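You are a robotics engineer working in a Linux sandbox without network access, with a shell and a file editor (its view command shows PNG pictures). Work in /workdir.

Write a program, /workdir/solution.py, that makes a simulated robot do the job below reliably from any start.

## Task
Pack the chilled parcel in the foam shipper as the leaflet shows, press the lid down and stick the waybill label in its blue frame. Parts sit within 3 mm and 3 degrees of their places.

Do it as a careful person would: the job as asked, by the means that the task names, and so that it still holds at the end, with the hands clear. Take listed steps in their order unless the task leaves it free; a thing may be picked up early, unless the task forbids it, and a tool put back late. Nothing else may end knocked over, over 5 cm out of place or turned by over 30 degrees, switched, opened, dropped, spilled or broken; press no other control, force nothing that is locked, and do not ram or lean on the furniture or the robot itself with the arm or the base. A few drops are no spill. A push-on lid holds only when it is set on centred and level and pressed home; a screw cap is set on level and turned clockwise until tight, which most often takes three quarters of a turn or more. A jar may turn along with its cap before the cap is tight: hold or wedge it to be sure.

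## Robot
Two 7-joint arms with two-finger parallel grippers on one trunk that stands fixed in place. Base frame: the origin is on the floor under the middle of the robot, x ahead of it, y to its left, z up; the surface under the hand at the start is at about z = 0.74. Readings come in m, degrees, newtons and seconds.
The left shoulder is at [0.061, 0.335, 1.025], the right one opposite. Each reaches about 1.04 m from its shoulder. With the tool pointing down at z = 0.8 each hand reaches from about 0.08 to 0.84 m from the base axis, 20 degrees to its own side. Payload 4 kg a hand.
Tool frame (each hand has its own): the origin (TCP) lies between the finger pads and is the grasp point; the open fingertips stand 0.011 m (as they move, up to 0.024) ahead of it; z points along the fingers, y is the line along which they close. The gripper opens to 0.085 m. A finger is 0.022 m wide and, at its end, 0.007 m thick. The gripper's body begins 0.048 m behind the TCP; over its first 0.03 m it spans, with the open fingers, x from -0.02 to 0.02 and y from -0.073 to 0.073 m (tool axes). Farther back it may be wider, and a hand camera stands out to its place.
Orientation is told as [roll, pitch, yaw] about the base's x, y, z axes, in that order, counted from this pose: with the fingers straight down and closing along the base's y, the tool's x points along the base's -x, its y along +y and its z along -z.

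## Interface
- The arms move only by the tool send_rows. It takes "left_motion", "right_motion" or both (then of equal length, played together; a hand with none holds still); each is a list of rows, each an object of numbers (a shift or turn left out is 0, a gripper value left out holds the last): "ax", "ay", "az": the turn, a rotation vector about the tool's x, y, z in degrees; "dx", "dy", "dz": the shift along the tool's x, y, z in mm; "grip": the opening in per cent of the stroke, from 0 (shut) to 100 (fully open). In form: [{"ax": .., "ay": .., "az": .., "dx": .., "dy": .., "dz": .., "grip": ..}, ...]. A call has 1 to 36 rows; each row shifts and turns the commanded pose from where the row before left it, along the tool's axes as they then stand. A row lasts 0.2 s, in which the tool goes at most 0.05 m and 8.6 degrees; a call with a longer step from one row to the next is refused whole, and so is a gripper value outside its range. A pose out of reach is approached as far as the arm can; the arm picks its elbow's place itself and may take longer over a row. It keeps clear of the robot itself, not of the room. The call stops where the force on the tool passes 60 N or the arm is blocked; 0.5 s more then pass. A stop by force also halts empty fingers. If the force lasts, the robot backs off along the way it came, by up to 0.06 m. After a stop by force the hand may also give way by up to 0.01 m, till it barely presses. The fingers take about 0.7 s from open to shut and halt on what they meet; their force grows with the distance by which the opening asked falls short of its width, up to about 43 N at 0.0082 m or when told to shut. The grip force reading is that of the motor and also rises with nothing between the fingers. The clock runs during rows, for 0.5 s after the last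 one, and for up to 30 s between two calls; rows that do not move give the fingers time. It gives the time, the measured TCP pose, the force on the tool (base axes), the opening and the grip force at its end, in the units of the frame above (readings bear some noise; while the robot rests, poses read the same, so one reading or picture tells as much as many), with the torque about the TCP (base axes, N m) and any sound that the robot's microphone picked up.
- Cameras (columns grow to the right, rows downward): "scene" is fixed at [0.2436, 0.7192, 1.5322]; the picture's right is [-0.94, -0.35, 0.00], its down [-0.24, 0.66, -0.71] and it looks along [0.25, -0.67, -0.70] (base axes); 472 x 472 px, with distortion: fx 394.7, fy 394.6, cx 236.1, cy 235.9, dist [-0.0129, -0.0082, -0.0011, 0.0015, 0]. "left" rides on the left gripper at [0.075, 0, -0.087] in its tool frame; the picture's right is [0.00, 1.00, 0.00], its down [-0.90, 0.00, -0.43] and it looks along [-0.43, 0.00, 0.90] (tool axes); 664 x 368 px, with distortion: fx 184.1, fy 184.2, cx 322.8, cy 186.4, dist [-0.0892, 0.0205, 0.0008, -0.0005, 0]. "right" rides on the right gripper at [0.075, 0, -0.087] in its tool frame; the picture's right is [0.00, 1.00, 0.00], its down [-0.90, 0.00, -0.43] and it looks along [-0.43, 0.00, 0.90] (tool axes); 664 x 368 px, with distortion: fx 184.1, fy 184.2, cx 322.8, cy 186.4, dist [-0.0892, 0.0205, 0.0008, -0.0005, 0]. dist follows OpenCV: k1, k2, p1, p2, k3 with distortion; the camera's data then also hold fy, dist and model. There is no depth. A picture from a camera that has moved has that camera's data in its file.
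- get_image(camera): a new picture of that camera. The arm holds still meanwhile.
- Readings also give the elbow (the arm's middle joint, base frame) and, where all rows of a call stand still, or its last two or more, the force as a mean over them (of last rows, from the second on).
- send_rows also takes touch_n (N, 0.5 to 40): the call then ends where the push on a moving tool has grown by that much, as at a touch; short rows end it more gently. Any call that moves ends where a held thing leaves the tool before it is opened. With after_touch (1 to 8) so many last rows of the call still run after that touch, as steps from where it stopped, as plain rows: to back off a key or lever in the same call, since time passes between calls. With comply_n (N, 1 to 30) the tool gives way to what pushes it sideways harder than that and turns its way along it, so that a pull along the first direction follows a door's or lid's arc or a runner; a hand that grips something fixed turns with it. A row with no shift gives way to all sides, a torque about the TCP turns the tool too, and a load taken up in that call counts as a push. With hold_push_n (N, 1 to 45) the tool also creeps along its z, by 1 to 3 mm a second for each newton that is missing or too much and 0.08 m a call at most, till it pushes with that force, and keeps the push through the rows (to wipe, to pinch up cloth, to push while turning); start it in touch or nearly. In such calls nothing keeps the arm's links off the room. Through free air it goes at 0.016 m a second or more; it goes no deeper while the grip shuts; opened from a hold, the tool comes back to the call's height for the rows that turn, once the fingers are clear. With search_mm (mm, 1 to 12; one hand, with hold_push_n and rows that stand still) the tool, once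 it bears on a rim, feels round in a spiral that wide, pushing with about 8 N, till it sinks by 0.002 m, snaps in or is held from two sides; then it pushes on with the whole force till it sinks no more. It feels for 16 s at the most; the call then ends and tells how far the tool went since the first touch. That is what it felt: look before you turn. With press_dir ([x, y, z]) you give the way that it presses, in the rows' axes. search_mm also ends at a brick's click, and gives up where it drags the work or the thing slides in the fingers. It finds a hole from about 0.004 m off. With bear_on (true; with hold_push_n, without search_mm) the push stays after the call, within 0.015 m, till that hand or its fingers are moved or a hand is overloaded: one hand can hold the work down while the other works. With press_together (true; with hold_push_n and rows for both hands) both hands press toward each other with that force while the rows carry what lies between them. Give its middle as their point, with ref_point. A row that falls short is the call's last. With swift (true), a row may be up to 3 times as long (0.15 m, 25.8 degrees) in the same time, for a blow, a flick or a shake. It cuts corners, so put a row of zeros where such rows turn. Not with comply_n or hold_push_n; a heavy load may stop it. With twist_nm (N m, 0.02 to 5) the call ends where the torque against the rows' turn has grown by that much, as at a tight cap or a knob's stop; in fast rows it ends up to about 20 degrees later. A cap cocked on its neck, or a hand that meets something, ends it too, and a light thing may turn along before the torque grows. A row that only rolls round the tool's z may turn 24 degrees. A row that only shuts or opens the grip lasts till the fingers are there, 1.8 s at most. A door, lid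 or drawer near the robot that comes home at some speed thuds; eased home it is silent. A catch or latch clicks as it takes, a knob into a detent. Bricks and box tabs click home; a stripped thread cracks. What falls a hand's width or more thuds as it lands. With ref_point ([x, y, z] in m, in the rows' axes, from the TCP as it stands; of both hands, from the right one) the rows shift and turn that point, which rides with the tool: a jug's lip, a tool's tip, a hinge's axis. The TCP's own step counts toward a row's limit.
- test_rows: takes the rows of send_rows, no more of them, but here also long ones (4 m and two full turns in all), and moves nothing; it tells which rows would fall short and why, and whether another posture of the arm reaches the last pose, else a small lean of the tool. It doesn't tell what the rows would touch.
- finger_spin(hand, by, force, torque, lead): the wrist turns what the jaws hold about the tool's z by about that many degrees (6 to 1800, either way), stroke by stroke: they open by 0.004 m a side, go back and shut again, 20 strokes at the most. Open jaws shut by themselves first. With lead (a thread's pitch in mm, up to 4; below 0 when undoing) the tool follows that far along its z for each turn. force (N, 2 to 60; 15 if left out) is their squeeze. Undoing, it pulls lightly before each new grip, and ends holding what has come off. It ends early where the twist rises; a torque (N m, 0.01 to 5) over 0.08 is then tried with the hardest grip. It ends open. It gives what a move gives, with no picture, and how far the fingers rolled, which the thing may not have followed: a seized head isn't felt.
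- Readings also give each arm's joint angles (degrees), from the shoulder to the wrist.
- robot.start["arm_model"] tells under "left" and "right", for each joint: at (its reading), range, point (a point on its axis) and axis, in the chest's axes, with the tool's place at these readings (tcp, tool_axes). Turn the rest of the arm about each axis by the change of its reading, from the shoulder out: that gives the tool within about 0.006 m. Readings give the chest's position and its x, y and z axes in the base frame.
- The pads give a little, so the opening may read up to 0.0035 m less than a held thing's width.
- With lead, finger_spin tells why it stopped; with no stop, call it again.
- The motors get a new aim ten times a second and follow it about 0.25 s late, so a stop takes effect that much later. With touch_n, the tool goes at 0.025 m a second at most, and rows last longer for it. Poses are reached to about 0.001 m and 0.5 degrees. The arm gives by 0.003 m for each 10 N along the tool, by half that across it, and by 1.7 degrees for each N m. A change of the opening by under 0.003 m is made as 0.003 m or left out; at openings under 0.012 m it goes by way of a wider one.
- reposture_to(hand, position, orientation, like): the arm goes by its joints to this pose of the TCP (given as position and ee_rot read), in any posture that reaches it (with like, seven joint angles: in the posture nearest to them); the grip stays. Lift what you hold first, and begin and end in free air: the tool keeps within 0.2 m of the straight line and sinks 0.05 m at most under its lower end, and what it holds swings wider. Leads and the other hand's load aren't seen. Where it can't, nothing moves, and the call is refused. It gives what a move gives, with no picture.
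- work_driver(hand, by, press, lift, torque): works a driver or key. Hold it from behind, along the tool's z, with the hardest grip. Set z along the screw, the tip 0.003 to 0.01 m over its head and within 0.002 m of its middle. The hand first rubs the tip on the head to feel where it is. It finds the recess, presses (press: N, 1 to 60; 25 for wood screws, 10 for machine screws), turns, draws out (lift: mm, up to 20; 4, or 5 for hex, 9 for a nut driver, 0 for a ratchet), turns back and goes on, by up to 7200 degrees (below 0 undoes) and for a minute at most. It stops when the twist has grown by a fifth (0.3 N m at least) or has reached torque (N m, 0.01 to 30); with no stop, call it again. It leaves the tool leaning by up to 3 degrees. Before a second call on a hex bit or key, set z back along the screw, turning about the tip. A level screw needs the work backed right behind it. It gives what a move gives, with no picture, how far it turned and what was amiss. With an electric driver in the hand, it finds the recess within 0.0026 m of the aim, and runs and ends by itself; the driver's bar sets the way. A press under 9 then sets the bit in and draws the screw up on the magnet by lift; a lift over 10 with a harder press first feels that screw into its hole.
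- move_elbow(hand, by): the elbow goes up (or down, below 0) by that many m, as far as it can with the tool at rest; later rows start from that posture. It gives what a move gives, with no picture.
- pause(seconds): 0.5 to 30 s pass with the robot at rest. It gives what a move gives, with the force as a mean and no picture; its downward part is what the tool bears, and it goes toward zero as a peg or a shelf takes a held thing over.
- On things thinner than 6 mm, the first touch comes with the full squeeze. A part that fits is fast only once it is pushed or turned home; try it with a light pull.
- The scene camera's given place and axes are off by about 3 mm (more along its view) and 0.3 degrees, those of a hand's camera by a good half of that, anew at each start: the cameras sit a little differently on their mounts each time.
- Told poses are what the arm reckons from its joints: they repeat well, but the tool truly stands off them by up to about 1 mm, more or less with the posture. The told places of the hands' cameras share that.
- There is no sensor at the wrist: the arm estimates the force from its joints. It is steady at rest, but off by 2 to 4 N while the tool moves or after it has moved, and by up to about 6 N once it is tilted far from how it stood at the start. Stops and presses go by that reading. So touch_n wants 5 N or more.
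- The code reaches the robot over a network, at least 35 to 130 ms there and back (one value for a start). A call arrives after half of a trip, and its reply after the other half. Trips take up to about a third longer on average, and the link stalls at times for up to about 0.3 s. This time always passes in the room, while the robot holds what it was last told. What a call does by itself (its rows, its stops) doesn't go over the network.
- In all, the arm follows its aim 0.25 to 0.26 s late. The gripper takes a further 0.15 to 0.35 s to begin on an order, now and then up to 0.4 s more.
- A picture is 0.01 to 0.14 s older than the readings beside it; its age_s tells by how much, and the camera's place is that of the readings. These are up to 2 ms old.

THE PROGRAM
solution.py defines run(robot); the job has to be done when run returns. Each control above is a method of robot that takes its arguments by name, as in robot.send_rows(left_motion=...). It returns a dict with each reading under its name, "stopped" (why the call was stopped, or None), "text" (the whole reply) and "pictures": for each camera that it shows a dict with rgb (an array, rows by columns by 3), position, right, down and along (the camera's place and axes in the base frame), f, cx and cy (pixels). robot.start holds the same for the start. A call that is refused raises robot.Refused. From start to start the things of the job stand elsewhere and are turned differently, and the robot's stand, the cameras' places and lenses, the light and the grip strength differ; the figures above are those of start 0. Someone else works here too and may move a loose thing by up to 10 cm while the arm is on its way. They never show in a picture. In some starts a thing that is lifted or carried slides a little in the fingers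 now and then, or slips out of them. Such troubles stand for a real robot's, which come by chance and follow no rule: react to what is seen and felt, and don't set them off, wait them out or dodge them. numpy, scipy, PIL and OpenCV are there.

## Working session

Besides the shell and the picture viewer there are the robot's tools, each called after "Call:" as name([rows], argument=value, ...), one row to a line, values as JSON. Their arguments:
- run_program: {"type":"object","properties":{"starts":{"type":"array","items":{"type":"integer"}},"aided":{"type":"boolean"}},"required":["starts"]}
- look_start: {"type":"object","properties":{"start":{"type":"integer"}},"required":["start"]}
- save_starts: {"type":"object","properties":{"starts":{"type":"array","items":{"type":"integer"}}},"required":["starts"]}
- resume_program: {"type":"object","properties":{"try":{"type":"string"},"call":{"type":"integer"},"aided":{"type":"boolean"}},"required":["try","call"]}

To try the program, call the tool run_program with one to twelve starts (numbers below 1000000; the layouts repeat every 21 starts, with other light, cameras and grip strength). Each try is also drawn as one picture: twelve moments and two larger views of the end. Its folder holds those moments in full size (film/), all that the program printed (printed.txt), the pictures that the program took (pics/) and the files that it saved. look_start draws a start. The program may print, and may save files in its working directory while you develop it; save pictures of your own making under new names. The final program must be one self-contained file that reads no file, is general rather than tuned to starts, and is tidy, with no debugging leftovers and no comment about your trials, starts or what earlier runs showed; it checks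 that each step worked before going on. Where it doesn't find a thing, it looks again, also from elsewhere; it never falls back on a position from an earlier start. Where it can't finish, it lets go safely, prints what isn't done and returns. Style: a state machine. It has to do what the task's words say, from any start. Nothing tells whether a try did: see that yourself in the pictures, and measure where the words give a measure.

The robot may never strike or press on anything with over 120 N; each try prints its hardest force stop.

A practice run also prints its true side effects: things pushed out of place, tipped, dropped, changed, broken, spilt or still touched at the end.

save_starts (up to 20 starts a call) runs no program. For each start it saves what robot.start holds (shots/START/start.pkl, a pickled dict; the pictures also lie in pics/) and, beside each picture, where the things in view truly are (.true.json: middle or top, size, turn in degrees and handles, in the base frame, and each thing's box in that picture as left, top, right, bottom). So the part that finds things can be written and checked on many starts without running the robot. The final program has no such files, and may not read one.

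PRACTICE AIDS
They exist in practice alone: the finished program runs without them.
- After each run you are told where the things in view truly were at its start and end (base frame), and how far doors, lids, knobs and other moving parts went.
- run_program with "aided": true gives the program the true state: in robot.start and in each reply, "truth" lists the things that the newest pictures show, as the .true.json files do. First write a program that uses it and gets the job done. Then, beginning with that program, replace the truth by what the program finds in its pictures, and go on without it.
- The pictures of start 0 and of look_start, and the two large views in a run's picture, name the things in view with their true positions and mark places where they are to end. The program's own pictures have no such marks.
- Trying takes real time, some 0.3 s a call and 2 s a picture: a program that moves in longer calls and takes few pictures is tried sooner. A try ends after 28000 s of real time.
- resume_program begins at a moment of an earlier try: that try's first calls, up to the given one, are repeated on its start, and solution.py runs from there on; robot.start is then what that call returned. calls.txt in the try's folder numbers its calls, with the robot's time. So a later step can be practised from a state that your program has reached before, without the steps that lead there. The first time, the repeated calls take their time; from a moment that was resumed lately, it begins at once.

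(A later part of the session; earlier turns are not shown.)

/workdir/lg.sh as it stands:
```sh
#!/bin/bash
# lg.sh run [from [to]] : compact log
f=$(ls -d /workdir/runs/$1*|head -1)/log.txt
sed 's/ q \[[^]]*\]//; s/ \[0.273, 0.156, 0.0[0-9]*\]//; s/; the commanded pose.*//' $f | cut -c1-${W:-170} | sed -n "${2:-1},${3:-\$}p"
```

Call:
run_program(starts=[12,55,58,61,63,67,68,69,70,71,72,73], aided=true)

```text
start 12: the program ran to its end; ended at 596 s after 393 calls; force stops 0; side effects: none; picture: runs/070_start12/film.png
truly, at the start (base frame, m): foam shipper middle [0.504, 0.023, 0.771], turned -13.0 degrees; long divider middle [0.763, 0.03, 0.767], turned -90.0 degrees; short divider middle [0.725, 0.03, 0.767], turned -90.0 degrees; short divider middle [0.687, 0.03, 0.767], turned -90.0 degrees; chilli sauce bottle middle [0.487, -0.173, 0.779], turned 53.0 degrees; honey bottle middle [0.639, -0.15, 0.779], turned -58.0 degrees; chilli sauce bottle middle [0.615, -0.244, 0.779], turned -16.0 degrees; chilli sauce bottle middle [0.56, -0.375, 0.779], turned -68.0 degrees; honey bottle middle [0.361, -0.192, 0.779], turned -28.0 degrees; chilli sauce bottle middle [0.53, -0.288, 0.779], turned 61.0 degrees; ice brick middle [0.444, 0.28, 0.774], turned -101.0 degrees; ice brick middle [0.617, 0.421, 0.774], turned 168.0 degrees; ice brick middle [0.318, 0.375, 0.774], turned 149.0 degrees; ice brick middle [0.472, 0.212, 0.774], turned 53.0 degrees; foam lid middle [0.791, 0.478, 0.777], turned 81.0 degrees; waybill label middle [0.785, -0.251, 0.815], turned -105.0 degrees
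truly, at the end (base frame, m): foam shipper middle [0.507, 0.024, 0.771], turned -13.0 degrees; foam lid middle [0.508, 0.025, 0.831], turned -13.0 degrees; waybill label middle [0.508, 0.025, 0.85], turned -103.0 degrees; platen roller middle [0.495, -0.52, 0.755], turned -90.0 degrees; print head middle [0.555, -0.5, 0.765], turned -90.0 degrees; roll cover middle [0.66, -0.495, 0.785], turned -90.0 degrees; post cap middle [0.355, 0.639, 0.747], turned -90.0 degrees; code plate middle [0.475, 0.67, 0.763], turned -90.0 degrees; shelf divider middle [0.59, 0.642, 0.768], turned -90.0 degrees; shelf divider middle [0.59, 0.682, 0.768], turned -90.0 degrees; shelf divider middle [0.59, 0.722, 0.768], turned -90.0 degrees; printer body middle [0.605, -0.723, 0.775], turned -90.0 degrees; shelf divider middle [0.59, 0.762, 0.768], turned -90.0 degrees
The parcel is packed, shut and labelled.

start 55: the program ran to its end; ended at 652 s after 439 calls; force stops 0; side effects: none; picture: runs/070_start55/film.png
truly, at the start (base frame, m): foam shipper middle [0.579, -0.067, 0.771], turned 85.0 degrees; long divider middle [0.763, -0.07, 0.767], turned -90.0 degrees; short divider middle [0.725, -0.07, 0.767], turned -90.0 degrees; short divider middle [0.687, -0.07, 0.767], turned -90.0 degrees; chilli sauce bottle middle [0.427, -0.178, 0.779], turned 118.0 degrees; honey bottle middle [0.295, -0.296, 0.779], turned 106.0 degrees; chilli sauce bottle middle [0.524, -0.349, 0.779], turned 13.0 degrees; chilli sauce bottle middle [0.603, -0.365, 0.779], turned 15.0 degrees; honey bottle middle [0.375, -0.505, 0.779], turned -151.0 degrees; chilli sauce bottle middle [0.619, -0.274, 0.779], turned -178.0 degrees; ice brick middle [0.759, 0.308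, 0.774], turned -58.0 degrees; ice brick middle [0.87, 0.249, 0.774], turned 100.0 degrees; ice brick middle [0.683, 0.326, 0.774], turned -80.0 degrees; ice brick middle [0.596, 0.335, 0.774], turned -22.0 degrees; foam lid middle [0.573, 0.197, 0.777], turned 1.0 degrees; waybill label middle [0.723, -0.392, 0.815], turned -91.0 degrees
truly, at the end (base frame, m): foam shipper middle [0.584, -0.064, 0.771], turned 85.0 degrees; foam lid middle [0.585, -0.064, 0.831], turned -95.0 degrees; waybill label middle [0.584, -0.065, 0.85], turned -5.0 degrees; code plate middle [0.475, 0.57, 0.763], turned -90.0 degrees; post cap middle [0.355, 0.539, 0.747], turned -90.0 degrees; post cap middle [0.355, 0.595, 0.747], turned -90.0 degrees; shelf divider middle [0.59, 0.542, 0.768], turned -90.0 degrees; print head middle [0.555, -0.6, 0.765], turned -90.0 degrees; platen roller middle [0.495, -0.62, 0.755], turned -90.0 degrees; shelf divider middle [0.59, 0.582, 0.768], turned -90.0 degrees; post cap middle [0.355, 0.651, 0.747], turned -90.0 degrees; code plate middle [0.475, 0.674, 0.763], turned -90.0 degrees; shelf divider middle [0.59, 0.622, 0.768], turned -90.0 degrees; roll cover middle [0.66, -0.595, 0.785], turned -90.0 degrees; shelf divider middle [0.59, 0.662, 0.768], turned -90.0 degrees; shelf divider middle [0.59, 0.702, 0.768], turned -90.0 degrees
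The parcel is packed, shut and labelled.

start 58: the program ran to its end; ended at 653 s after 430 calls; force stops 0; side effects: none; picture: runs/070_start58/film.png
truly, at the start (base frame, m): foam shipper middle [0.578, -0.131, 0.771], turned -91.0 degrees; long divider middle [0.763, -0.12, 0.767], turned -90.0 degrees; short divider middle [0.725, -0.12, 0.767], turned -90.0 degrees; short divider middle [0.687, -0.12, 0.767], turned -90.0 degrees; chilli sauce bottle middle [0.402, -0.106, 0.779], turned -34.0 degrees; honey bottle middle [0.396, -0.235, 0.779], turned 81.0 degrees; chilli sauce bottle middle [0.601, -0.393, 0.779], turned 74.0 degrees; chilli sauce bottle middle [0.493, -0.413, 0.779], turned 28.0 degrees; honey bottle middle [0.401, -0.422, 0.779], turned 109.0 degrees; chilli sauce bottle middle [0.445, -0.327, 0.779], turned -91.0 degrees; ice brick middle [0.531, 0.281, 0.774], turned 69.0 degrees; ice brick middle [0.727, 0.296, 0.774], turned -129.0 degrees; ice brick middle [0.445, 0.291, 0.774], turned -108.0 degrees; ice brick middle [0.418, 0.036, 0.774], turned 68.0 degrees; foam lid middle [0.621, 0.142, 0.777], turned 7.0 degrees; waybill label middle [0.729, -0.404, 0.815], turned -93.0 degrees
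truly, at the end (base frame, m): foam shipper middle [0.583, -0.129, 0.771], turned -91.0 degrees; foam lid middle [0.583, -0.129, 0.831], turned -91.0 degrees; waybill label middle [0.583, -0.13, 0.85], turned -1.0 degrees; code plate middle [0.475, 0.52, 0.763], turned -90.0 degrees; post cap middle [0.355, 0.489, 0.747], turned -90.0 degrees; post cap middle [0.355, 0.545, 0.747], turned -90.0 degrees; shelf divider middle [0.59, 0.492, 0.768], turned -90.0 degrees; shelf divider middle [0.59, 0.532, 0.768], turned -90.0 degrees; code plate middle [0.475, 0.624, 0.763], turned -90.0 degrees; post cap middle [0.355, 0.601, 0.747], turned -90.0 degrees; shelf divider middle [0.59, 0.572, 0.768], turned -90.0 degrees; shelf divider middle [0.59, 0.612, 0.768], turned -90.0 degrees; print head middle [0.555, -0.65, 0.765], turned -90.0 degrees; platen roller middle [0.495, -0.67, 0.755], turned -90.0 degrees; shelf divider middle [0.59, 0.652, 0.768], turned -90.0 degrees; roll cover middle [0.66, -0.645, 0.785], turned -90.0 degrees
The parcel is packed, shut and labelled.

start 61: the program ran to its end; ended at 754 s after 501 calls; force stops 0; side effects: none; picture: runs/070_start61/film.png
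truly, at the start (base frame, m): foam shipper middle [0.629, -0.02, 0.771], turned -89.0 degrees; long divider middle [0.813, -0.02, 0.767], turned -90.0 degrees; short divider middle [0.775, -0.02, 0.767], turned -90.0 degrees; short divider middle [0.737, -0.02, 0.767], turned -90.0 degrees; chilli sauce bottle middle [0.763, -0.212, 0.779], turned 133.0 degrees; honey bottle middle [0.611, -0.223, 0.779], turned -120.0 degrees; chilli sauce bottle middle [0.417, -0.145, 0.779], turned -76.0 degrees; chilli sauce bottle middle [0.476, -0.37, 0.779], turned -131.0 degrees; honey bottle middle [0.463, -0.289, 0.779], turned 86.0 degrees; chilli sauce bottle middle [0.45, 0.007, 0.779], turned 18.0 degrees; ice brick middle [0.519, 0.365, 0.774], turned 78.0 degrees; ice brick middle [0.357, 0.192, 0.774], turned 25.0 degrees; ice brick middle [0.682, 0.386, 0.774], turned 50.0 degrees; ice brick middle [0.765, 0.356, 0.774], turned -3.0 degrees; foam lid middle [0.667, 0.226, 0.777], turned 3.0 degrees; waybill label middle [0.729, -0.34, 0.815], turned -109.0 degrees
truly, at the end (base frame, m): foam shipper middle [0.633, -0.018, 0.771], turned -88.0 degrees; foam lid middle [0.634, -0.018, 0.831], turned -88.0 degrees; waybill label middle [0.633, -0.018, 0.85], turned 2.0 degrees; post cap middle [0.405, 0.589, 0.747], turned -90.0 degrees; platen roller middle [0.545, -0.57, 0.755], turned -90.0 degrees; code plate middle [0.525, 0.62, 0.763], turned -90.0 degrees; print head middle [0.605, -0.55, 0.765], turned -90.0 degrees; post cap middle [0.405, 0.645, 0.747], turned -90.0 degrees; shelf divider middle [0.64, 0.592, 0.768], turned -90.0 degrees; post cap middle [0.405, 0.701, 0.747], turned -90.0 degrees; shelf divider middle [0.64, 0.632, 0.768], turned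 -90.0 degrees; roll cover middle [0.71, -0.545, 0.785], turned -90.0 degrees; code plate middle [0.525, 0.724, 0.763], turned -90.0 degrees; shelf divider middle [0.64, 0.672, 0.768], turned -90.0 degrees; label feeder middle [0.746, -0.346, 0.777], turned -109.0 degrees; shelf divider middle [0.64, 0.712, 0.768], turned -90.0 degrees
The parcel is packed, shut and labelled.

start 63: the program ran to its end; ended at 749 s after 483 calls; force stops 0; side effects: none; picture: runs/070_start63/film.png
truly, at the start (base frame, m): foam shipper middle [0.571, -0.093, 0.771], turned -91.0 degrees; long divider middle [0.763, -0.07, 0.767], turned -90.0 degrees; short divider middle [0.725, -0.07, 0.767], turned -90.0 degrees; short divider middle [0.687, -0.07, 0.767], turned -90.0 degrees; chilli sauce bottle middle [0.387, -0.196, 0.779], turned 24.0 degrees; honey bottle middle [0.439, -0.113, 0.779], turned 86.0 degrees; chilli sauce bottle middle [0.592, -0.333, 0.779], turned -156.0 degrees; chilli sauce bottle middle [0.525, -0.458, 0.779], turned -10.0 degrees; honey bottle middle [0.638, -0.455, 0.779], turned 58.0 degrees; chilli sauce bottle middle [0.37, -0.36, 0.779], turned 145.0 degrees; ice brick middle [0.799, 0.25, 0.774], turned 16.0 degrees; ice brick middle [0.568, 0.326, 0.774], turned -56.0 degrees; ice brick middle [0.423, 0.388, 0.774], turned -174.0 degrees; ice brick middle [0.88, 0.264, 0.774], turned 146.0 degrees; foam lid middle [0.575, 0.169, 0.777], turned -1.0 degrees; waybill label middle [0.731, -0.323, 0.815], turned -104.0 degrees
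truly, at the end (base frame, m): foam shipper middle [0.575, -0.091, 0.771], turned -91.0 degrees; foam lid middle [0.575, -0.091, 0.831], turned -91.0 degrees; waybill label middle [0.575, -0.091, 0.85], turned -1.0 degrees; code plate middle [0.475, 0.57, 0.763], turned -90.0 degrees; post cap middle [0.355, 0.539, 0.747], turned -90.0 degrees; post cap middle [0.355, 0.595, 0.747], turned -90.0 degrees; shelf divider middle [0.59, 0.542, 0.768], turned -90.0 degrees; print head middle [0.555, -0.6, 0.765], turned -90.0 degrees; platen roller middle [0.494, -0.62, 0.755], turned -90.0 degrees; shelf divider middle [0.59, 0.582, 0.768], turned -90.0 degrees; post cap middle [0.355, 0.651, 0.747], turned -90.0 degrees; code plate middle [0.475, 0.674, 0.763], turned -90.0 degrees; shelf divider middle [0.59, 0.622, 0.768], turned -90.0 degrees; roll cover middle [0.66, -0.595, 0.785], turned -90.0 degrees; shelf divider middle [0.59, 0.662, 0.768], turned -90.0 degrees; shelf divider middle [0.59, 0.702, 0.768], turned -90.0 degrees
The parcel is packed, shut and labelled.

start 67: the program ran to its end; ended at 602 s after 391 calls; force stops 0; side effects: none; picture: runs/070_start67/film.png
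truly, at the start (base frame, m): foam shipper middle [0.556, 0.034, 0.771], turned -90.0 degrees; long divider middle [0.763, 0.03, 0.767], turned -90.0 degrees; short divider middle [0.725, 0.03, 0.767], turned -90.0 degrees; short divider middle [0.687, 0.03, 0.767], turned -90.0 degrees; chilli sauce bottle middle [0.476, -0.171, 0.779], turned 139.0 degrees; honey bottle middle [0.595, -0.167, 0.779], turned -62.0 degrees; chilli sauce bottle middle [0.764, -0.368, 0.779], turned 108.0 degrees; chilli sauce bottle middle [0.347, -0.011, 0.779], turned 45.0 degrees; honey bottle middle [0.388, -0.228, 0.779], turned 58.0 degrees; chilli sauce bottle middle [0.668, -0.373, 0.779], turned 86.0 degrees; ice brick middle [0.417, 0.197, 0.774], turned 110.0 degrees; ice brick middle [0.564, 0.443, 0.774], turned -126.0 degrees; ice brick middle [0.451, 0.461, 0.774], turned 117.0 degrees; ice brick middle [0.699, 0.431, 0.774], turned 29.0 degrees; foam lid middle [0.633, 0.271, 0.777], turned -1.0 degrees; waybill label middle [0.737, -0.217, 0.815], turned -88.0 degrees
truly, at the end (base frame, m): foam shipper middle [0.558, 0.034, 0.771], turned -90.0 degrees; foam lid middle [0.558, 0.034, 0.831], turned -90.0 degrees; waybill label middle [0.558, 0.033, 0.85], turned 0.0 degrees; platen roller middle [0.495, -0.52, 0.755], turned -90.0 degrees; print head middle [0.555, -0.5, 0.765], turned -90.0 degrees; post cap middle [0.355, 0.639, 0.747], turned -90.0 degrees; roll cover middle [0.66, -0.495, 0.785], turned -90.0 degrees; code plate middle [0.475, 0.67, 0.763], turned -90.0 degrees; shelf divider middle [0.59, 0.642, 0.768], turned -90.0 degrees; post cap middle [0.355, 0.695, 0.747], turned -90.0 degrees; shelf divider middle [0.59, 0.682, 0.768], turned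 -90.0 degrees; shelf divider middle [0.59, 0.722, 0.768], turned -90.0 degrees; post cap middle [0.355, 0.751, 0.747], turned -90.0 degrees; code plate middle [0.475, 0.774, 0.763], turned -90.0 degrees; printer body middle [0.605, -0.723, 0.775], turned -90.0 degrees; shelf divider middle [0.59, 0.762, 0.768], turned -90.0 degrees
The parcel is packed, shut and labelled.

start 68: the program ran to its end; ended at 595 s after 392 calls; force stops 0; side effects: none; picture: runs/070_start68/film.png
truly, at the start (base frame, m): foam shipper middle [0.539, -0.027, 0.771], turned -95.0 degrees; long divider middle [0.763, -0.02, 0.767], turned -90.0 degrees; short divider middle [0.725, -0.02, 0.767], turned -90.0 degrees; short divider middle [0.687, -0.02, 0.767], turned -90.0 degrees; chilli sauce bottle middle [0.53, -0.254, 0.779], turned -171.0 degrees; honey bottle middle [0.381, -0.045, 0.779], turned 51.0 degrees; chilli sauce bottle middle [0.696, -0.179, 0.779], turned 72.0 degrees; chilli sauce bottle middle [0.419, -0.22, 0.779], turned 85.0 degrees; honey bottle middle [0.475, -0.345, 0.779], turned -64.0 degrees; chilli sauce bottle middle [0.572, -0.337, 0.779], turned 145.0 degrees; ice brick middle [0.566, 0.359, 0.774], turned -4.0 degrees; ice brick middle [0.518, 0.388, 0.774], turned 166.0 degrees; ice brick middle [0.797, 0.378, 0.774], turned -60.0 degrees; ice brick middle [0.663, 0.412, 0.774], turned -3.0 degrees; foam lid middle [0.594, 0.226, 0.777], turned 2.0 degrees; waybill label middle [0.711, -0.316, 0.815], turned -105.0 degrees
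truly, at the end (base frame, m): foam shipper middle [0.542, -0.026, 0.771], turned -95.0 degrees; foam lid middle [0.542, -0.026, 0.831], turned -95.0 degrees; waybill label middle [0.542, -0.028, 0.85], turned -4.0 degrees; platen roller middle [0.495, -0.57, 0.755], turned -90.0 degrees; print head middle [0.555, -0.55, 0.765], turned -90.0 degrees; post cap middle [0.355, 0.589, 0.747], turned -90.0 degrees; code plate middle [0.475, 0.62, 0.763], turned -90.0 degrees; post cap middle [0.355, 0.645, 0.747], turned -90.0 degrees; roll cover middle [0.66, -0.545, 0.785], turned -90.0 degrees; shelf divider middle [0.59, 0.632, 0.768], turned -90.0 degrees; post cap middle [0.355, 0.701, 0.747], turned -90.0 degrees; shelf divider middle [0.59, 0.672, 0.768], turned -90.0 degrees; code plate middle [0.475, 0.724, 0.763], turned -90.0 degrees; shelf divider middle [0.59, 0.712, 0.768], turned -90.0 degrees; label feeder middle [0.728, -0.32, 0.777], turned -105.0 degrees; shelf divider middle [0.59, 0.752, 0.768], turned -90.0 degrees
The parcel is packed, shut and labelled.

start 69: the program ran to its end; ended at 616 s after 385 calls; force stops 0; side effects: none; picture: runs/070_start69/film.png
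truly, at the start (base frame, m): foam shipper middle [0.619, -0.153, 0.771], turned -87.0 degrees; long divider middle [0.813, -0.12, 0.767], turned -90.0 degrees; short divider middle [0.775, -0.12, 0.767], turned -90.0 degrees; short divider middle [0.737, -0.12, 0.767], turned -90.0 degrees; chilli sauce bottle middle [0.399, -0.287, 0.779], turned 169.0 degrees; honey bottle middle [0.464, -0.171, 0.779], turned -19.0 degrees; chilli sauce bottle middle [0.658, -0.412, 0.779], turned 99.0 degrees; chilli sauce bottle middle [0.543, -0.43, 0.779], turned -73.0 degrees; honey bottle middle [0.828, -0.491, 0.779], turned -152.0 degrees; chilli sauce bottle middle [0.361, -0.427, 0.779], turned -17.0 degrees; ice brick middle [0.866, 0.241, 0.774], turned -117.0 degrees; ice brick middle [0.67, 0.292, 0.774], turned -37.0 degrees; ice brick middle [0.742, 0.261, 0.774], turned -73.0 degrees; ice brick middle [0.472, 0.24, 0.774], turned 10.0 degrees; foam lid middle [0.675, 0.131, 0.777], turned 0.0 degrees; waybill label middle [0.778, -0.365, 0.815], turned -84.0 degrees
truly, at the end (base frame, m): foam shipper middle [0.623, -0.152, 0.771], turned -87.0 degrees; foam lid middle [0.623, -0.151, 0.831], turned -87.0 degrees; waybill label middle [0.623, -0.15, 0.85], turned 3.0 degrees; post cap middle [0.405, 0.489, 0.747], turned -90.0 degrees; code plate middle [0.525, 0.52, 0.763], turned -90.0 degrees; post cap middle [0.405, 0.545, 0.747], turned -90.0 degrees; post cap middle [0.405, 0.601, 0.747], turned -90.0 degrees; code plate middle [0.525, 0.624, 0.763], turned -90.0 degrees; shelf divider middle [0.64, 0.492, 0.768], turned -90.0 degrees; shelf divider middle [0.64, 0.532, 0.768], turned -90.0 degrees; platen roller middle [0.545, -0.67, 0.755],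 turned -90.0 degrees; print head middle [0.605, -0.65, 0.765], turned -90.0 degrees; roll cover middle [0.71, -0.645, 0.785], turned -90.0 degrees
The parcel is packed, shut and labelled.

start 70: the program ran to its end; ended at 638 s after 415 calls; force stops 0; side effects: none; picture: runs/070_start70/film.png
truly, at the start (base frame, m): foam shipper middle [0.536, -0.128, 0.771], turned -89.0 degrees; long divider middle [0.763, -0.12, 0.767], turned -90.0 degrees; short divider middle [0.725, -0.12, 0.767], turned -90.0 degrees; short divider middle [0.687, -0.12, 0.767], turned -90.0 degrees; chilli sauce bottle middle [0.388, 0.008, 0.779], turned 46.0 degrees; honey bottle middle [0.343, -0.44, 0.779], turned -149.0 degrees; chilli sauce bottle middle [0.482, -0.318, 0.779], turned -102.0 degrees; chilli sauce bottle middle [0.647, -0.418, 0.779], turned -79.0 degrees; honey bottle middle [0.368, -0.267, 0.779], turned 52.0 degrees; chilli sauce bottle middle [0.542, -0.509, 0.779], turned -150.0 degrees; ice brick middle [0.797, 0.209, 0.774], turned -171.0 degrees; ice brick middle [0.439, 0.265, 0.774], turned -72.0 degrees; ice brick middle [0.735, 0.259, 0.774], turned -137.0 degrees; ice brick middle [0.58, 0.32, 0.774], turned 55.0 degrees; foam lid middle [0.606, 0.12, 0.777], turned 5.0 degrees; waybill label middle [0.782, -0.389, 0.815], turned -88.0 degrees
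truly, at the end (base frame, m): foam shipper middle [0.539, -0.126, 0.771], turned -89.0 degrees; foam lid middle [0.539, -0.127, 0.831], turned -89.0 degrees; waybill label middle [0.539, -0.128, 0.85], turned 2.0 degrees; post cap middle [0.355, 0.489, 0.747], turned -90.0 degrees; post cap middle [0.355, 0.545, 0.747], turned -90.0 degrees; post cap middle [0.355, 0.601, 0.747], turned -90.0 degrees; print head middle [0.555, -0.65, 0.765], turned -90.0 degrees; platen roller middle [0.495, -0.67, 0.755], turned -90.0 degrees; roll cover middle [0.66, -0.645, 0.785], turned -90.0 degrees
The parcel is packed, shut and labelled.

start 71: the program ran to its end; ended at 673 s after 441 calls; force stops 0; side effects: none; picture: runs/070_start71/film.png
truly, at the start (base frame, m): foam shipper middle [0.396, -0.175, 0.771], turned -155.0 degrees; long divider middle [0.763, -0.17, 0.767], turned -90.0 degrees; short divider middle [0.725, -0.17, 0.767], turned -90.0 degrees; short divider middle [0.687, -0.17, 0.767], turned -90.0 degrees; chilli sauce bottle middle [0.652, -0.31, 0.779], turned 106.0 degrees; honey bottle middle [0.629, -0.234, 0.779], turned 3.0 degrees; chilli sauce bottle middle [0.623, -0.573, 0.779], turned 5.0 degrees; chilli sauce bottle middle [0.275, -0.512, 0.779], turned -51.0 degrees; honey bottle middle [0.479, -0.366, 0.779], turned 171.0 degrees; chilli sauce bottle middle [0.558, -0.474, 0.779], turned -10.0 degrees; ice brick middle [0.526, 0.278, 0.774], turned 143.0 degrees; ice brick middle [0.311, 0.149, 0.774], turned 74.0 degrees; ice brick middle [0.706, 0.259, 0.774], turned -171.0 degrees; ice brick middle [0.582, 0.198, 0.774], turned -81.0 degrees; foam lid middle [0.608, 0.068, 0.777], turned -4.0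 degrees; waybill label middle [0.705, -0.433, 0.815], turned -122.0 degrees
truly, at the end (base frame, m): foam shipper middle [0.398, -0.175, 0.771], turned -155.0 degrees; foam lid middle [0.399, -0.175, 0.831], turned -155.0 degrees; waybill label middle [0.399, -0.176, 0.85], turned 114.0 degrees; code plate middle [0.475, 0.47, 0.763], turned -90.0 degrees; post cap middle [0.355, 0.439, 0.747], turned -90.0 degrees; post cap middle [0.355, 0.495, 0.747], turned -90.0 degrees; code plate middle [0.475, 0.574, 0.763], turned -90.0 degrees; post cap middle [0.355, 0.551, 0.747], turned -90.0 degrees; shelf divider middle [0.59, 0.442, 0.768], turned -90.0 degrees; shelf divider middle [0.59, 0.482, 0.768], turned -90.0 degrees; shelf divider middle [0.59, 0.522, 0.768], turned -90.0 degrees; shelf divider middle [0.59, 0.562, 0.768], turned -90.0 degrees; shelf divider middle [0.59, 0.602, 0.768], turned -90.0 degrees; print head middle [0.555, -0.7, 0.765], turned -90.0 degrees; platen roller middle [0.494, -0.72, 0.755], turned -90.0 degrees; label feeder middle [0.72, -0.443, 0.777], turned -122.0 degrees
The parcel is packed, shut and labelled.

start 72: the program ran to its end; ended at 628 s after 398 calls; force stops 0; side effects: none; picture: runs/070_start72/film.png
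truly, at the start (base frame, m): foam shipper middle [0.397, -0.002, 0.771], turned 4.0 degrees; long divider middle [0.763, -0.02, 0.767], turned -90.0 degrees; short divider middle [0.725, -0.02, 0.767], turned -90.0 degrees; short divider middle [0.687, -0.02, 0.767], turned -90.0 degrees; chilli sauce bottle middle [0.34, -0.158, 0.779], turned 86.0 degrees; honey bottle middle [0.607, -0.15, 0.779], turned -146.0 degrees; chilli sauce bottle middle [0.609, -0.4, 0.779], turned -125.0 degrees; chilli sauce bottle middle [0.46, -0.381, 0.779], turned -177.0 degrees; honey bottle middle [0.512, -0.234, 0.779], turned 153.0 degrees; chilli sauce bottle middle [0.459, -0.143, 0.779], turned -68.0 degrees; ice brick middle [0.385, 0.226, 0.774], turned 61.0 degrees; ice brick middle [0.713, 0.382, 0.774], turned -1.0 degrees; ice brick middle [0.646, 0.362, 0.774], turned -121.0 degrees; ice brick middle [0.848, 0.337, 0.774], turned -26.0 degrees; foam lid middle [0.603, 0.227, 0.777], turned -8.0 degrees; waybill label middle [0.731, -0.292, 0.815], turned -89.0 degrees
truly, at the end (base frame, m): foam shipper middle [0.401, 0.0, 0.771], turned 4.0 degrees; foam lid middle [0.402, 0.001, 0.831], turned 4.0 degrees; waybill label middle [0.401, 0.002, 0.85], turned 93.0 degrees; platen roller middle [0.495, -0.57, 0.755], turned -90.0 degrees; print head middle [0.555, -0.55, 0.765], turned -90.0 degrees; post cap middle [0.355, 0.589, 0.747], turned -90.0 degrees; code plate middle [0.475, 0.62, 0.763], turned -90.0 degrees; shelf divider middle [0.59, 0.592, 0.768], turned -90.0 degrees; post cap middle [0.355, 0.645, 0.747], turned -90.0 degrees; roll cover middle [0.66, -0.545, 0.785], turned -90.0 degrees; shelf divider middle [0.59, 0.632, 0.768], turned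 -90.0 degrees; post cap middle [0.355, 0.701, 0.747], turned -90.0 degrees; shelf divider middle [0.59, 0.672, 0.768], turned -90.0 degrees; code plate middle [0.475, 0.724, 0.763], turned -90.0 degrees; shelf divider middle [0.59, 0.712, 0.768], turned -90.0 degrees; shelf divider middle [0.59, 0.752, 0.768], turned -90.0 degrees
The parcel is packed, shut and labelled.

start 73: the program ran to its end; ended at 615 s after 415 calls; force stops 0; side effects: none; picture: runs/070_start73/film.png
truly, at the start (base frame, m): foam shipper middle [0.421, -0.077, 0.771], turned 6.0 degrees; long divider middle [0.763, -0.07, 0.767], turned -90.0 degrees; short divider middle [0.725, -0.07, 0.767], turned -90.0 degrees; short divider middle [0.687, -0.07, 0.767], turned -90.0 degrees; chilli sauce bottle middle [0.604, -0.312, 0.779], turned 128.0 degrees; honey bottle middle [0.357, -0.409, 0.779], turned 121.0 degrees; chilli sauce bottle middle [0.427, -0.305, 0.779], turned 159.0 degrees; chilli sauce bottle middle [0.733, -0.433, 0.779], turned 6.0 degrees; honey bottle middle [0.553, -0.475, 0.779], turned -26.0 degrees; chilli sauce bottle middle [0.623, -0.088, 0.779], turned 74.0 degrees; ice brick middle [0.731, 0.309, 0.774], turned -114.0 degrees; ice brick middle [0.405, 0.085, 0.774], turned -119.0 degrees; ice brick middle [0.884, 0.272, 0.774], turned -55.0 degrees; ice brick middle [0.542, 0.303, 0.774], turned -142.0 degrees; foam lid middle [0.622, 0.157, 0.777], turned 4.0 degrees; waybill label middle [0.74, -0.308, 0.815], turned -92.0 degrees
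truly, at the end (base frame, m): foam shipper middle [0.424, -0.074, 0.771], turned 7.0 degrees; foam lid middle [0.425, -0.073, 0.831], turned 7.0 degrees; waybill label middle [0.426, -0.072, 0.85], turned 97.0 degrees; code plate middle [0.475, 0.57, 0.763], turned -90.0 degrees; post cap middle [0.355, 0.539, 0.747], turned -90.0 degrees; post cap middle [0.355, 0.595, 0.747], turned -90.0 degrees; shelf divider middle [0.59, 0.542, 0.768], turned -90.0 degrees; print head middle [0.555, -0.6, 0.765], turned -90.0 degrees; platen roller middle [0.495, -0.62, 0.755], turned -90.0 degrees; shelf divider middle [0.59, 0.582, 0.768], turned -90.0 degrees; post cap middle [0.355, 0.651, 0.747], turned -90.0 degrees; code plate middle [0.475, 0.674, 0.763], turned -90.0 degrees; shelf divider middle [0.59, 0.622, 0.768], turned -90.0 degrees; roll cover middle [0.66, -0.595, 0.785], turned -90.0 degrees; shelf divider middle [0.59, 0.662, 0.768], turned -90.0 degrees; shelf divider middle [0.59, 0.702, 0.768], turned -90.0 degrees
The parcel is packed, shut and labelled.
```

```bash
cd /workdir/dev; python3 ev2.py 070; cat ev2.py
```

```text
070_start12 t ['595.7'] parts 13 worst 2.3 [1.9, 1.4, 0.0] chill ang 1.0 lid ([0.7, 1.2, -0.0], 0) label ([0.0, 0.0], 0.0) pull None repos 0
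070_start55 t ['651.8'] parts 13 worst 1.6 [-1.3, -1.0, 0.0] honey ang 1.4210854715202004e-14 lid ([0.1, -1.0, -0.0], 0) label ([1.1, -0.9], 0.0) pull None repos 0
      ! the right arm was stopped on its way
      ! the right arm was stopped on its way
070_start58 t ['653.2'] parts 13 worst 1.4 [-0.7, 1.2, 0.0] chill ang 1.4210854715202004e-14 lid ([0.0, 0.0, -0.0], 0) label ([1.0, 0.0], 0.0) pull None repos 0
      ! the left arm was stopped on its way
070_start61 t ['753.8'] parts 13 worst 2.7 [-1.9, 1.9, 0.0] honey ang 1.0 lid ([0.0, 1.0, -0.0], 0) label ([-0.0, -1.0], 0.0) pull None repos 0
      ! the long divider doesn't go in
      ! the chilli sauce bottle doesn't go in
      ! the right arm was stopped on its way
      ! the ice brick doesn't go in
      ! the left arm was stopped on its way
      ! the lid isn't seated
070_start63 t ['748.6'] parts 13 worst 1.9 [-0.6, 1.8, 0.0] honey ang 1.0 lid ([0.0, 0.0, -0.0], 0) label ([0.0, 0.0], 0.0) pull None repos 0
      ! the ice brick doesn't go in
      ! the ice brick doesn't go in
      ! the ice brick doesn't go in
      ! the ice brick doesn't go in
      ! the ice brick doesn't go in
      ! the ice brick doesn't go in
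      ! the ice brick doesn't go in
      ! the ice brick doesn't go in
070_start67 t ['602.1'] parts 13 worst 1.4 [0.8, -1.2, 0.0] chill ang 0.0 lid ([0.0, 0.0, -0.0], 0) label ([1.0, -0.0], 0.0) pull None repos 0
070_start68 t ['595.0'] parts 13 worst 1.8 [1.2, -1.3, 0.0] short ang 1.0 lid ([0.0, 0.0, -0.0], 0) label ([2.0, 0.2], 1.0) pull None repos 0
070_start69 t ['616.1'] parts 13 worst 2.0 [-1.0, 1.7, 0.0] ice b ang 0.9999999999999858 lid ([-1.0, 0.1, -0.0], 0) label ([-1.0, 0.1], 0.0) pull None repos 0
070_start70 t ['638.3'] parts 13 worst 2.2 [0.3, 2.1, 0.0] chill ang 1.0000000000000284 lid ([1.0, -0.0, -0.0], 0) label ([1.0, -0.0], 1.0) pull None repos 0
      ! the left arm was stopped on its way
      ! the lid isn't seated
070_start71 t ['673.5'] parts 13 worst 2.2 [-1.0, -2.0, 0.0] ice b ang 0.9999999999999858 lid ([-0.9, 0.4, -0.0], 0) label ([0.4, 0.9], -1.0) pull None repos 0
      ! the right arm was stopped on its way
      ! the right arm was stopped on its way
      ! the chilli sauce bottle doesn't go in
070_start72 t ['627.7'] parts 13 worst 2.2 [1.2, 1.8, 0.0] honey ang 1.0 lid ([1.1, 0.9, -0.0], 0) label ([-0.9, 1.1], -1.0) pull None repos 0
      ! the ice brick doesn't go in
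070_start73 t ['614.9'] parts 13 worst 2.7 [2.5, 1.0, 0.0] ice b ang 0.0 lid ([1.1, 0.9, -0.0], 0) label ([1.1, 0.9], 0.0) pull None repos 0
      ! the ice brick met something above its place
from off import *
import re
NM={'long divider':LONG_DIVIDER,'short divider':SHORT_DIVIDER,'chilli sauce bottle':CHILLI,'honey bottle':HONEY,'ice brick':BRICK}
for d in sum([sorted(glob.glob('/workdir/runs/%s*'%r),key=lambda d:int(d.split('start')[1])) for r in sys.argv[1:]],[]):
    if not os.path.exists(d+'/pics.pkl'): print(d,'no pics'); continue
    P=load_pics(d); log=open(d+'/log.txt').read(); dev={}; lab=lid=None
    for n,l in P.items():
        T=l[4] or []; N={t['name']:t for t in T}; sh=N.get('foam shipper')
        if l[0]=='pulltest': break
        if 'waybill label' in N and 'foam lid' in N:
            a,b=N['waybill label'],N['foam lid']; lab=(np.round(tpose(b).local(a['centre'])[:2]*1000,1).tolist(),wrap(a['yaw']+90-b['yaw'],180))
        if not sh: continue
        if 'foam lid' in N: lid=(np.round((tpose(sh).local(N['foam lid']['centre'])-[0,0,0.091])*1000,1).tolist(),N['foam lid']['tilt'])
        if 'S' not in dev: dev['S']=sh['yaw']
        F=tpose(sh)
        if abs(wrap(F.yaw-dev['S']))>90: F=F@Pose.flat(0,0,0,180)
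        for t in T:
            k=NM.get(t['name'])
            if not k: continue
            q=F.local(t['centre'])
            for i,p in enumerate(PACKING):
                e=q-p.pose.at([0,0,k.height/2])
                if p.kind is k and np.hypot(*e[:2])<0.02 and abs(e[2])<0.02:
                    dev[i]=(np.linalg.norm(e)*1000,np.round(e*1000,1).tolist(),abs(wrap(tpose(t).yaw-F.yaw-p.pose.yaw,180)) if k.period else 0,t['tilt'],t['name'])
    dev.pop('S',None); w=max(dev.values(),default=None)
    pull=re.findall(r'truth foam shipper .*? tilt (\S+) (\[.*?\])',log.split('== pulltest')[1]) if '== pulltest' in log else None
    print(os.path.basename(d),'t',re.findall(r'== end t(\S+)',log),'parts',len(dev),'worst %.1f %s %s'%(w[0],w[1],w[4][:5]) if w else '','ang',max((max(v[2],v[3]) for v in dev.values()),default=0),'lid',lid,'label',lab,'pull',pull and pull[-1],'repos',log.count(' repos '))
    for m in re.findall(r'!! setback (.*)',log): print('      !',m[:100])
    if 'Traceback' in log: print(log[log.index('Traceback'):][-400:])
```

```bash
cd /workdir; n=$(./lg.sh 070_start63 | grep -n '!! setback' | head -1 | cut -d: -f1); W=200 ./lg.sh 070_start63 $((n-26)) $((n+150)) | grep -v "note_slide\] share 0.[0-6]"
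```

```text
  #249 t369.0 send_ l n1 [0.604, 0.0134, 0.8941] F [0.6, 0.3, 0.7] w 0.0849 0.1 
== inspect #249 t369.0 
  #250 pic left | true-believed box [-1.0, -0.9, 0.0] yaw -0.3 tilt 0 | shipper [0.2, 0.1] -0.3
     fit[sight_shipper] share 1.00 n90 shift [0.3, 0.1, 0.0] turn 0.0
     fit[stands_packed] share 0.81 n97 shift [0.5, -1.0, 0.0] turn 0.4
== choose #250 t369.0 
== approach #250 t369.0 ice brick left pitch 29 lean 0 depth 28 cost 4
  #252 t372.1 send_ l n11 [0.877, 0.2664, 0.849] F [0.5, 0.4, 1.0] w 0.0747 0.2 
  #253 pic left | true-believed base [-0.3, 0.4, 0.0] yaw -0.1 tilt 0 | shipper [-0.1, -0.0] -0.3
== take #253 t372.1 
  #254 t373.2 send_ l n2 [0.8764, 0.267, 0.8361] F [0.5, -0.6, 0.8] w 0.0747 0.1 
  #255 t375.3 send_ l n8 [0.8759, 0.2669, 0.8029] F [0.5, 0.0, 1.6] w 0.0747 0.0 
  #256 t377.4 send_ l n1 [0.8763, 0.267, 0.802] F [0.2, 0.0, 0.8] w 0.0547 39.7 
  #257 t378.7 send_ l n4 [0.8764, 0.2671, 0.8226] F [-0.1, -1.1, -0.9] w 0.0547 40.2 
== carry #257 t378.7 
  #259 t381.9 send_ l n13 [0.6601, 0.3252, 0.9178] F [-0.1, -1.3, 0.3] w 0.0547 39.5 
  #260 pic left | true-believed tool [0.8, -0.0, 0.2] yaw 0.0 tilt 0 | shipper [-0.1, -0.0] -0.3
     fit[note_slide] share 0.84 n86 shift [-2.3, 0.1, 5.1] turn 0.0
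     fit[note_slide] share 0.84 n87 shift [-2.4, 0.1, 5.2] turn 0.0
     fit[note_slide] share 0.87 n87 shift [-2.5, 0.1, 5.4] turn 0.0
     fit[note_slide] share 0.86 n87 shift [-2.6, 0.2, 5.5] turn 0.0
     fit[note_slide] share 0.91 n44 shift [11.8, 0.2, -22.6] turn 0.0
== insert #260 t381.9 
  #261 t387.0 send_ l n22 [0.6594, 0.3252, 0.8129] F [0.5, -0.9, 1.2] w 0.0547 39.3 
  #262 t387.9 send_ l n2 [0.6603, 0.3243, 0.8129] F [-0.3, 0.2, 0.8] w 0.0547 39.7 
  #263 t390.3 send_ l n9 [0.6602, 0.325, 0.802] F [-1.1, -0.7, 7.0] w 0.0547 39.2 
!! setback the ice brick doesn't go in
== recover #263 t390.3 
  #264 t393.3 send_ l n12 [0.6601, 0.3247, 0.9202] F [0.0, -0.6, -0.3] w 0.0547 39.4 
  #265 t394.2 send_ r n2 [0.4199, -0.45, 1.0196] F [0.7, -1.3, -0.6] w 0.0851 0.0 
== retry #265 t394.2 
== carry #265 t394.2 
  #267 t395.4 send_ l n3 [0.6601, 0.3248, 0.9228] F [1.0, -0.4, -0.2] w 0.0547 39.7 
  #268 pic left | true-believed tool [3.3, 0.2, -5.2] yaw 0.1 tilt 0 | shipper [-0.1, -0.0] -0.3
     fit[note_slide] share 0.74 n104 shift [-10.9, -0.2, 11.8] turn 0.0
     fit[note_slide] share 0.75 n103 shift [-10.8, -0.2, 11.8] turn 0.0
     fit[note_slide] share 0.74 n103 shift [-11.0, -0.3, 12.0] turn 0.0
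     fit[note_slide] share 0.73 n103 shift [-11.1, -0.2, 12.1] turn 0.0
     fit[note_slide] share 0.74 n103 shift [-10.3, -0.2, 11.1] turn 0.0
== insert #268 t395.4 
  #269 t400.1 send_ l n20 [0.6608, 0.3245, 0.8281] F [0.6, -0.2, 2.2] w 0.0547 39.9 
  #270 t401.0 send_ l n2 [0.6598, 0.3249, 0.8286] F [0.5, -0.8, 1.2] w 0.0547 39.9 
  #271 t403.4 send_ l n9 [0.6597, 0.3248, 0.8135] F [1.0, 0.0, 2.3] w 0.0547 40.0 
!! setback the ice brick doesn't go in
== recover #271 t403.4 
  #272 t406.3 send_ l n12 [0.6593, 0.3246, 0.9386] F [-0.7, -0.2, -0.7] w 0.0547 40.0 
  #273 t407.3 send_ r n2 [0.42, -0.45, 1.0196] F [0.7, -1.3, -0.5] w 0.0851 0.1 
== retry #273 t407.3 
== carry #273 t407.3 
  #275 t408.3 send_ l n2 [0.66, 0.3249, 0.9382] F [-0.2, -0.9, 0.0] w 0.0547 39.1 
  #276 pic left | true-believed tool [11.7, -0.0, -17.9] yaw -0.0 tilt 0 | shipper [-0.1, -0.0] -0.3
     fit[note_slide] share 0.71 n107 shift [-4.7, -0.1, 0.7] turn 0.0
     fit[note_slide] share 0.71 n107 shift [-4.4, -0.1, 0.4] turn 0.0
== insert #276 t408.3 
  #277 t413.5 send_ l n23 [0.6604, 0.3261, 0.8313] F [-1.1, -0.7, 2.4] w 0.0547 39.7 
  #278 t415.9 send_ l n9 [0.6603, 0.3254, 0.8161] F [0.7, -0.1, 1.3] w 0.0547 40.0 
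!! setback the ice brick doesn't go in
== recover #278 t415.9 
  #279 t418.9 send_ l n12 [0.66, 0.3254, 0.941] F [0.5, -1.5, -0.1] w 0.0547 39.3 
  #280 t419.8 send_ r n2 [0.4199, -0.45, 1.0196] F [0.7, -1.3, -0.6] w 0.0851 0.2 
== retry #280 t419.8 
== carry #280 t419.8 
  #282 t420.8 send_ l n2 [0.66, 0.3242, 0.9409] F [0.3, 0.1, 0.4] w 0.0547 39.1 
  #283 pic left | true-believed tool [12.8, -0.0, -21.1] yaw -0.0 tilt 0 | shipper [-0.1, -0.0] -0.3
     fit[note_slide] share 0.71 n102 shift [-1.2, 0.1, -4.3] turn 0.0
     fit[note_slide] share 0.70 n104 shift [-2.8, -0.2, -2.5] turn 0.0
== insert #283 t420.8 
  #284 t426.3 send_ l n24 [0.66, 0.322, 0.8277] F [0.4, 0.3, 0.6] w 0.0547 39.9 
  #285 t427.2 send_ l n2 [0.6604, 0.3227, 0.8287] F [-1.0, 0.2, 1.2] w 0.0547 39.7 
  #286 t429.6 send_ l n9 [0.6603, 0.3225, 0.8138] F [0.4, -0.3, 1.1] w 0.0547 39.3 
!! setback the ice brick doesn't go in
== recover #286 t429.6 
  #287 t432.7 send_ l n12 [0.6603, 0.3227, 0.9384] F [0.7, 0.1, 0.2] w 0.0547 39.5 
  #288 t433.6 send_ r n2 [0.4199, -0.4501, 1.0196] F [0.7, -1.3, -0.6] w 0.0851 0.0 
== retry #288 t433.6 
== carry #288 t433.6 
  #290 t434.6 send_ l n2 [0.6603, 0.3227, 0.9384] F [0.7, 0.1, 0.4] w 0.0547 39.1 
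  #291 pic left | true-believed tool [11.4, 0.3, -17.8] yaw -0.0 tilt 0 | shipper [-0.1, -0.0] -0.3
     fit[note_slide] share 0.75 n104 shift [-3.7, -0.3, -0.6] turn 0.0
     fit[note_slide] share 0.73 n105 shift [-4.1, -0.3, -0.2] turn 0.0
     fit[note_slide] share 0.71 n107 shift [-4.6, -0.2, 0.4] turn 0.0
     fit[note_slide] share 0.70 n110 shift [-5.3, 0.1, 1.3] turn 0.0
     fit[note_slide] share 0.76 n104 shift [-3.4, -0.4, -1.0] turn 0.0
== insert #291 t434.6 
  #292 t440.1 send_ l n24 [0.658, 0.3235, 0.8288] F [0.5, 0.0, 1.6] w 0.0547 39.9 
  #293 t441.0 send_ l n2 [0.658, 0.3236, 0.8291] F [0.6, 0.1, 1.6] w 0.0547 40.0 
  #294 t442.0 send_ l n2 [0.6587, 0.3244, 0.8289] F [0.1, -0.8, 0.9] w 0.0547 39.6 
  #295 t444.3 send_ l n9 [0.6586, 0.3248, 0.8138] F [0.6, -1.2, 1.0] w 0.0547 39.6 
!! setback the ice brick doesn't go in
== recover #295 t444.3 
  #296 t447.3 send_ l n12 [0.6586, 0.3251, 0.9396] F [0.5, -0.1, 0.0] w 0.0547 39.3 
  #297 t448.2 send_ r n2 [0.4199, -0.45, 1.0196] F [0.7, -1.4, -0.7] w 0.0851 0.1 
== retry #297 t448.2 
== carry #297 t448.2 
  #299 t449.2 send_ l n2 [0.6593, 0.3243, 0.9396] F [0.5, -0.3, -0.3] w 0.0547 39.9 
  #300 pic left | true-believed tool [11.4, 0.3, -18.7] yaw -0.0 tilt 0 | shipper [-0.1, -0.0] -0.3
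     fit[note_slide] share 0.74 n104 shift [-3.9, -0.1, -0.8] turn 0.0
     fit[note_slide] share 0.73 n104 shift [-4.2, -0.1, -0.4] turn 0.0
     fit[note_slide] share 0.73 n105 shift [-4.0, -0.1, -0.7] turn 0.0
== insert #300 t449.2 
  #301 t454.7 send_ l n24 [0.6611, 0.3242, 0.8304] F [0.5, -0.5, 0.9] w 0.0547 39.6 
  #302 t455.7 send_ l n2 [0.6617, 0.3243, 0.829] F [0.9, -0.4, 0.7] w 0.0547 39.8 
  #303 t458.0 send_ l n9 [0.6617, 0.3241, 0.8143] F [0.0, 0.1, 1.7] w 0.0547 39.7 
!! setback the ice brick doesn't go in
== recover #303 t458.0 
  #304 t461.0 send_ l n12 [0.6618, 0.3241, 0.9388] F [0.3, 0.4, -0.1] w 0.0547 39.6 
  #305 t461.9 send_ r n2 [0.4199, -0.45, 1.0196] F [0.8, -1.4, -0.6] w 0.0851 0.0 
== retry #305 t461.9 
== carry #305 t461.9 
  #307 t462.9 send_ l n2 [0.6601, 0.3247, 0.9385] F [-0.7, -0.4, 0.9] w 0.0547 39.6 
  #308 pic left | true-believed tool [11.8, 0.1, -18.5] yaw -0.0 tilt 0 | shipper [-0.1, -0.0] -0.3
     fit[note_slide] share 0.72 n106 shift [-4.3, 0.2, 0.1] turn 0.0
     fit[note_slide] share 0.73 n106 shift [-4.0, 0.1, -0.3] turn 0.0
== insert #308 t462.9 
  #309 t468.2 send_ l n23 [0.6601, 0.3252, 0.8293] F [-0.3, 0.3, 1.5] w 0.0547 39.3 
  #310 t470.5 send_ l n9 [0.6602, 0.325, 0.8146] F [0.3, -0.4, 0.7] w 0.0547 39.5 
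!! setback the ice brick doesn't go in
== recover #310 t470.5 
  #311 t473.5 send_ l n12 [0.6598, 0.3243, 0.9396] F [-0.6, 0.3, 0.3] w 0.0547 39.6 
  #312 t474.4 send_ r n2 [0.4199, -0.4501, 1.0196] F [0.7, -1.4, -0.6] w 0.0851 0.0 
== retry #312 t474.4 
== carry #312 t474.4 
  #314 t476.8 send_ l n9 [0.8763, 0.2666, 0.9402] F [0.2, -1.1, 0.4] w 0.0547 40.1 
  #315 pic left | true-believed tool [11.7, -0.4, -19.0] yaw -0.1 tilt 0 | shipper [-0.1, -0.0] -0.3
     fit[note_slide] share 0.71 n101 shift [-2.4, -0.4, -2.5] turn 0.0
     fit[note_slide] share 0.93 n87 shift [4.4, -0.4, -14.1] turn 2.8
     fit[note_slide] share 0.93 n86 shift [4.8, -0.4, -14.8] turn 2.9
== insert #315 t476.8 
  #316 t482.7 send_ l n26 [0.876, 0.2668, 0.8149] F [0.3, -0.1, 2.0] w 0.0547 39.9 
  #317 t485.1 send_ l n9 [0.8764, 0.2669, 0.8021] F [-0.6, -0.5, 2.8] w 0.0547 39.9 
!! setback the ice brick doesn't go in
== recover #317 t485.1 
  #318 t488.0 send_ l n12 [0.8762, 0.2665, 0.9228] F [0.8, 0.0, 0.1] w 0.0547 40.2 
  #319 t489.0 send_ r n2 [0.42, -0.45, 1.0196] F [1.2, -1.2, -0.5] w 0.0851 0.0 
== retry #319 t489.0 
== carry #319 t489.0 
  #321 t490.0 send_ l n2 [0.8762, 0.2664, 0.9232] F [0.4, 0.0, 0.7] w 0.0547 39.4 
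  #322 pic left | true-believed tool [3.8, 0.8, -5.8] yaw -0.1 tilt 0 | shipper [-0.1, -0.0] -0.3
     fit[note_slide] share 0.92 n86 shift [-2.1, -0.1, -2.3] turn 3.1
     fit[note_slide] share 0.90 n87 shift [-2.9, -0.1, -1.1] turn 2.9
== insert #322 t490.0 
  #323 t491.1 send_ l n2 [0.8757, 0.2687, 0.9234] F [-0.7, -0.1, 0.7] w 0.0547 40.2 
  #324 t496.4 send_ l n24 [0.8755, 0.2685, 0.813] F [0.3, -0.4, 1.0] w 0.0547 40.0 
  #325 t498.9 send_ l n9 [0.8762, 0.2684, 0.805] F [-0.1, -0.4, 3.3] w 0.0552 40.1 stopped in row 9 (left hand): the force on the tool changed by as much as was asked
== let_go #325 t498.9 
     LETGO [1.1, -0.7, -2.9]
  #326 t500.1 send_ l n1 [0.8761, 0.2684, 0.8049] F [0.0, -0.4, 2.8] w 0.0699 0.2 
  #327 t502.0 send_ l n7 [0.8762, 0.2688, 0.8942] F [-0.3, -0.8, 0.5] w 0.0699 0.0 
  #328 t503.1 send_ l n1 [0.8762, 0.2688, 0.8944] F [-0.4, -0.8, 0.4] w 0.0849 0.1 
== choose #328 t503.1 
== approach #328 t503.1 ice brick left pitch 29 lean 0 depth 28 cost 4
  #330 t504.5 send_ l n3 [0.8767, 0.2666, 0.8483] F [-0.4, -0.8, 1.8] w 0.0747 0.1 
  #331 pic left | true-believed base [3.1, -0.4, 0.0] yaw -0.2 tilt 0 | shipper [-0.1, -0.0] -0.3
```

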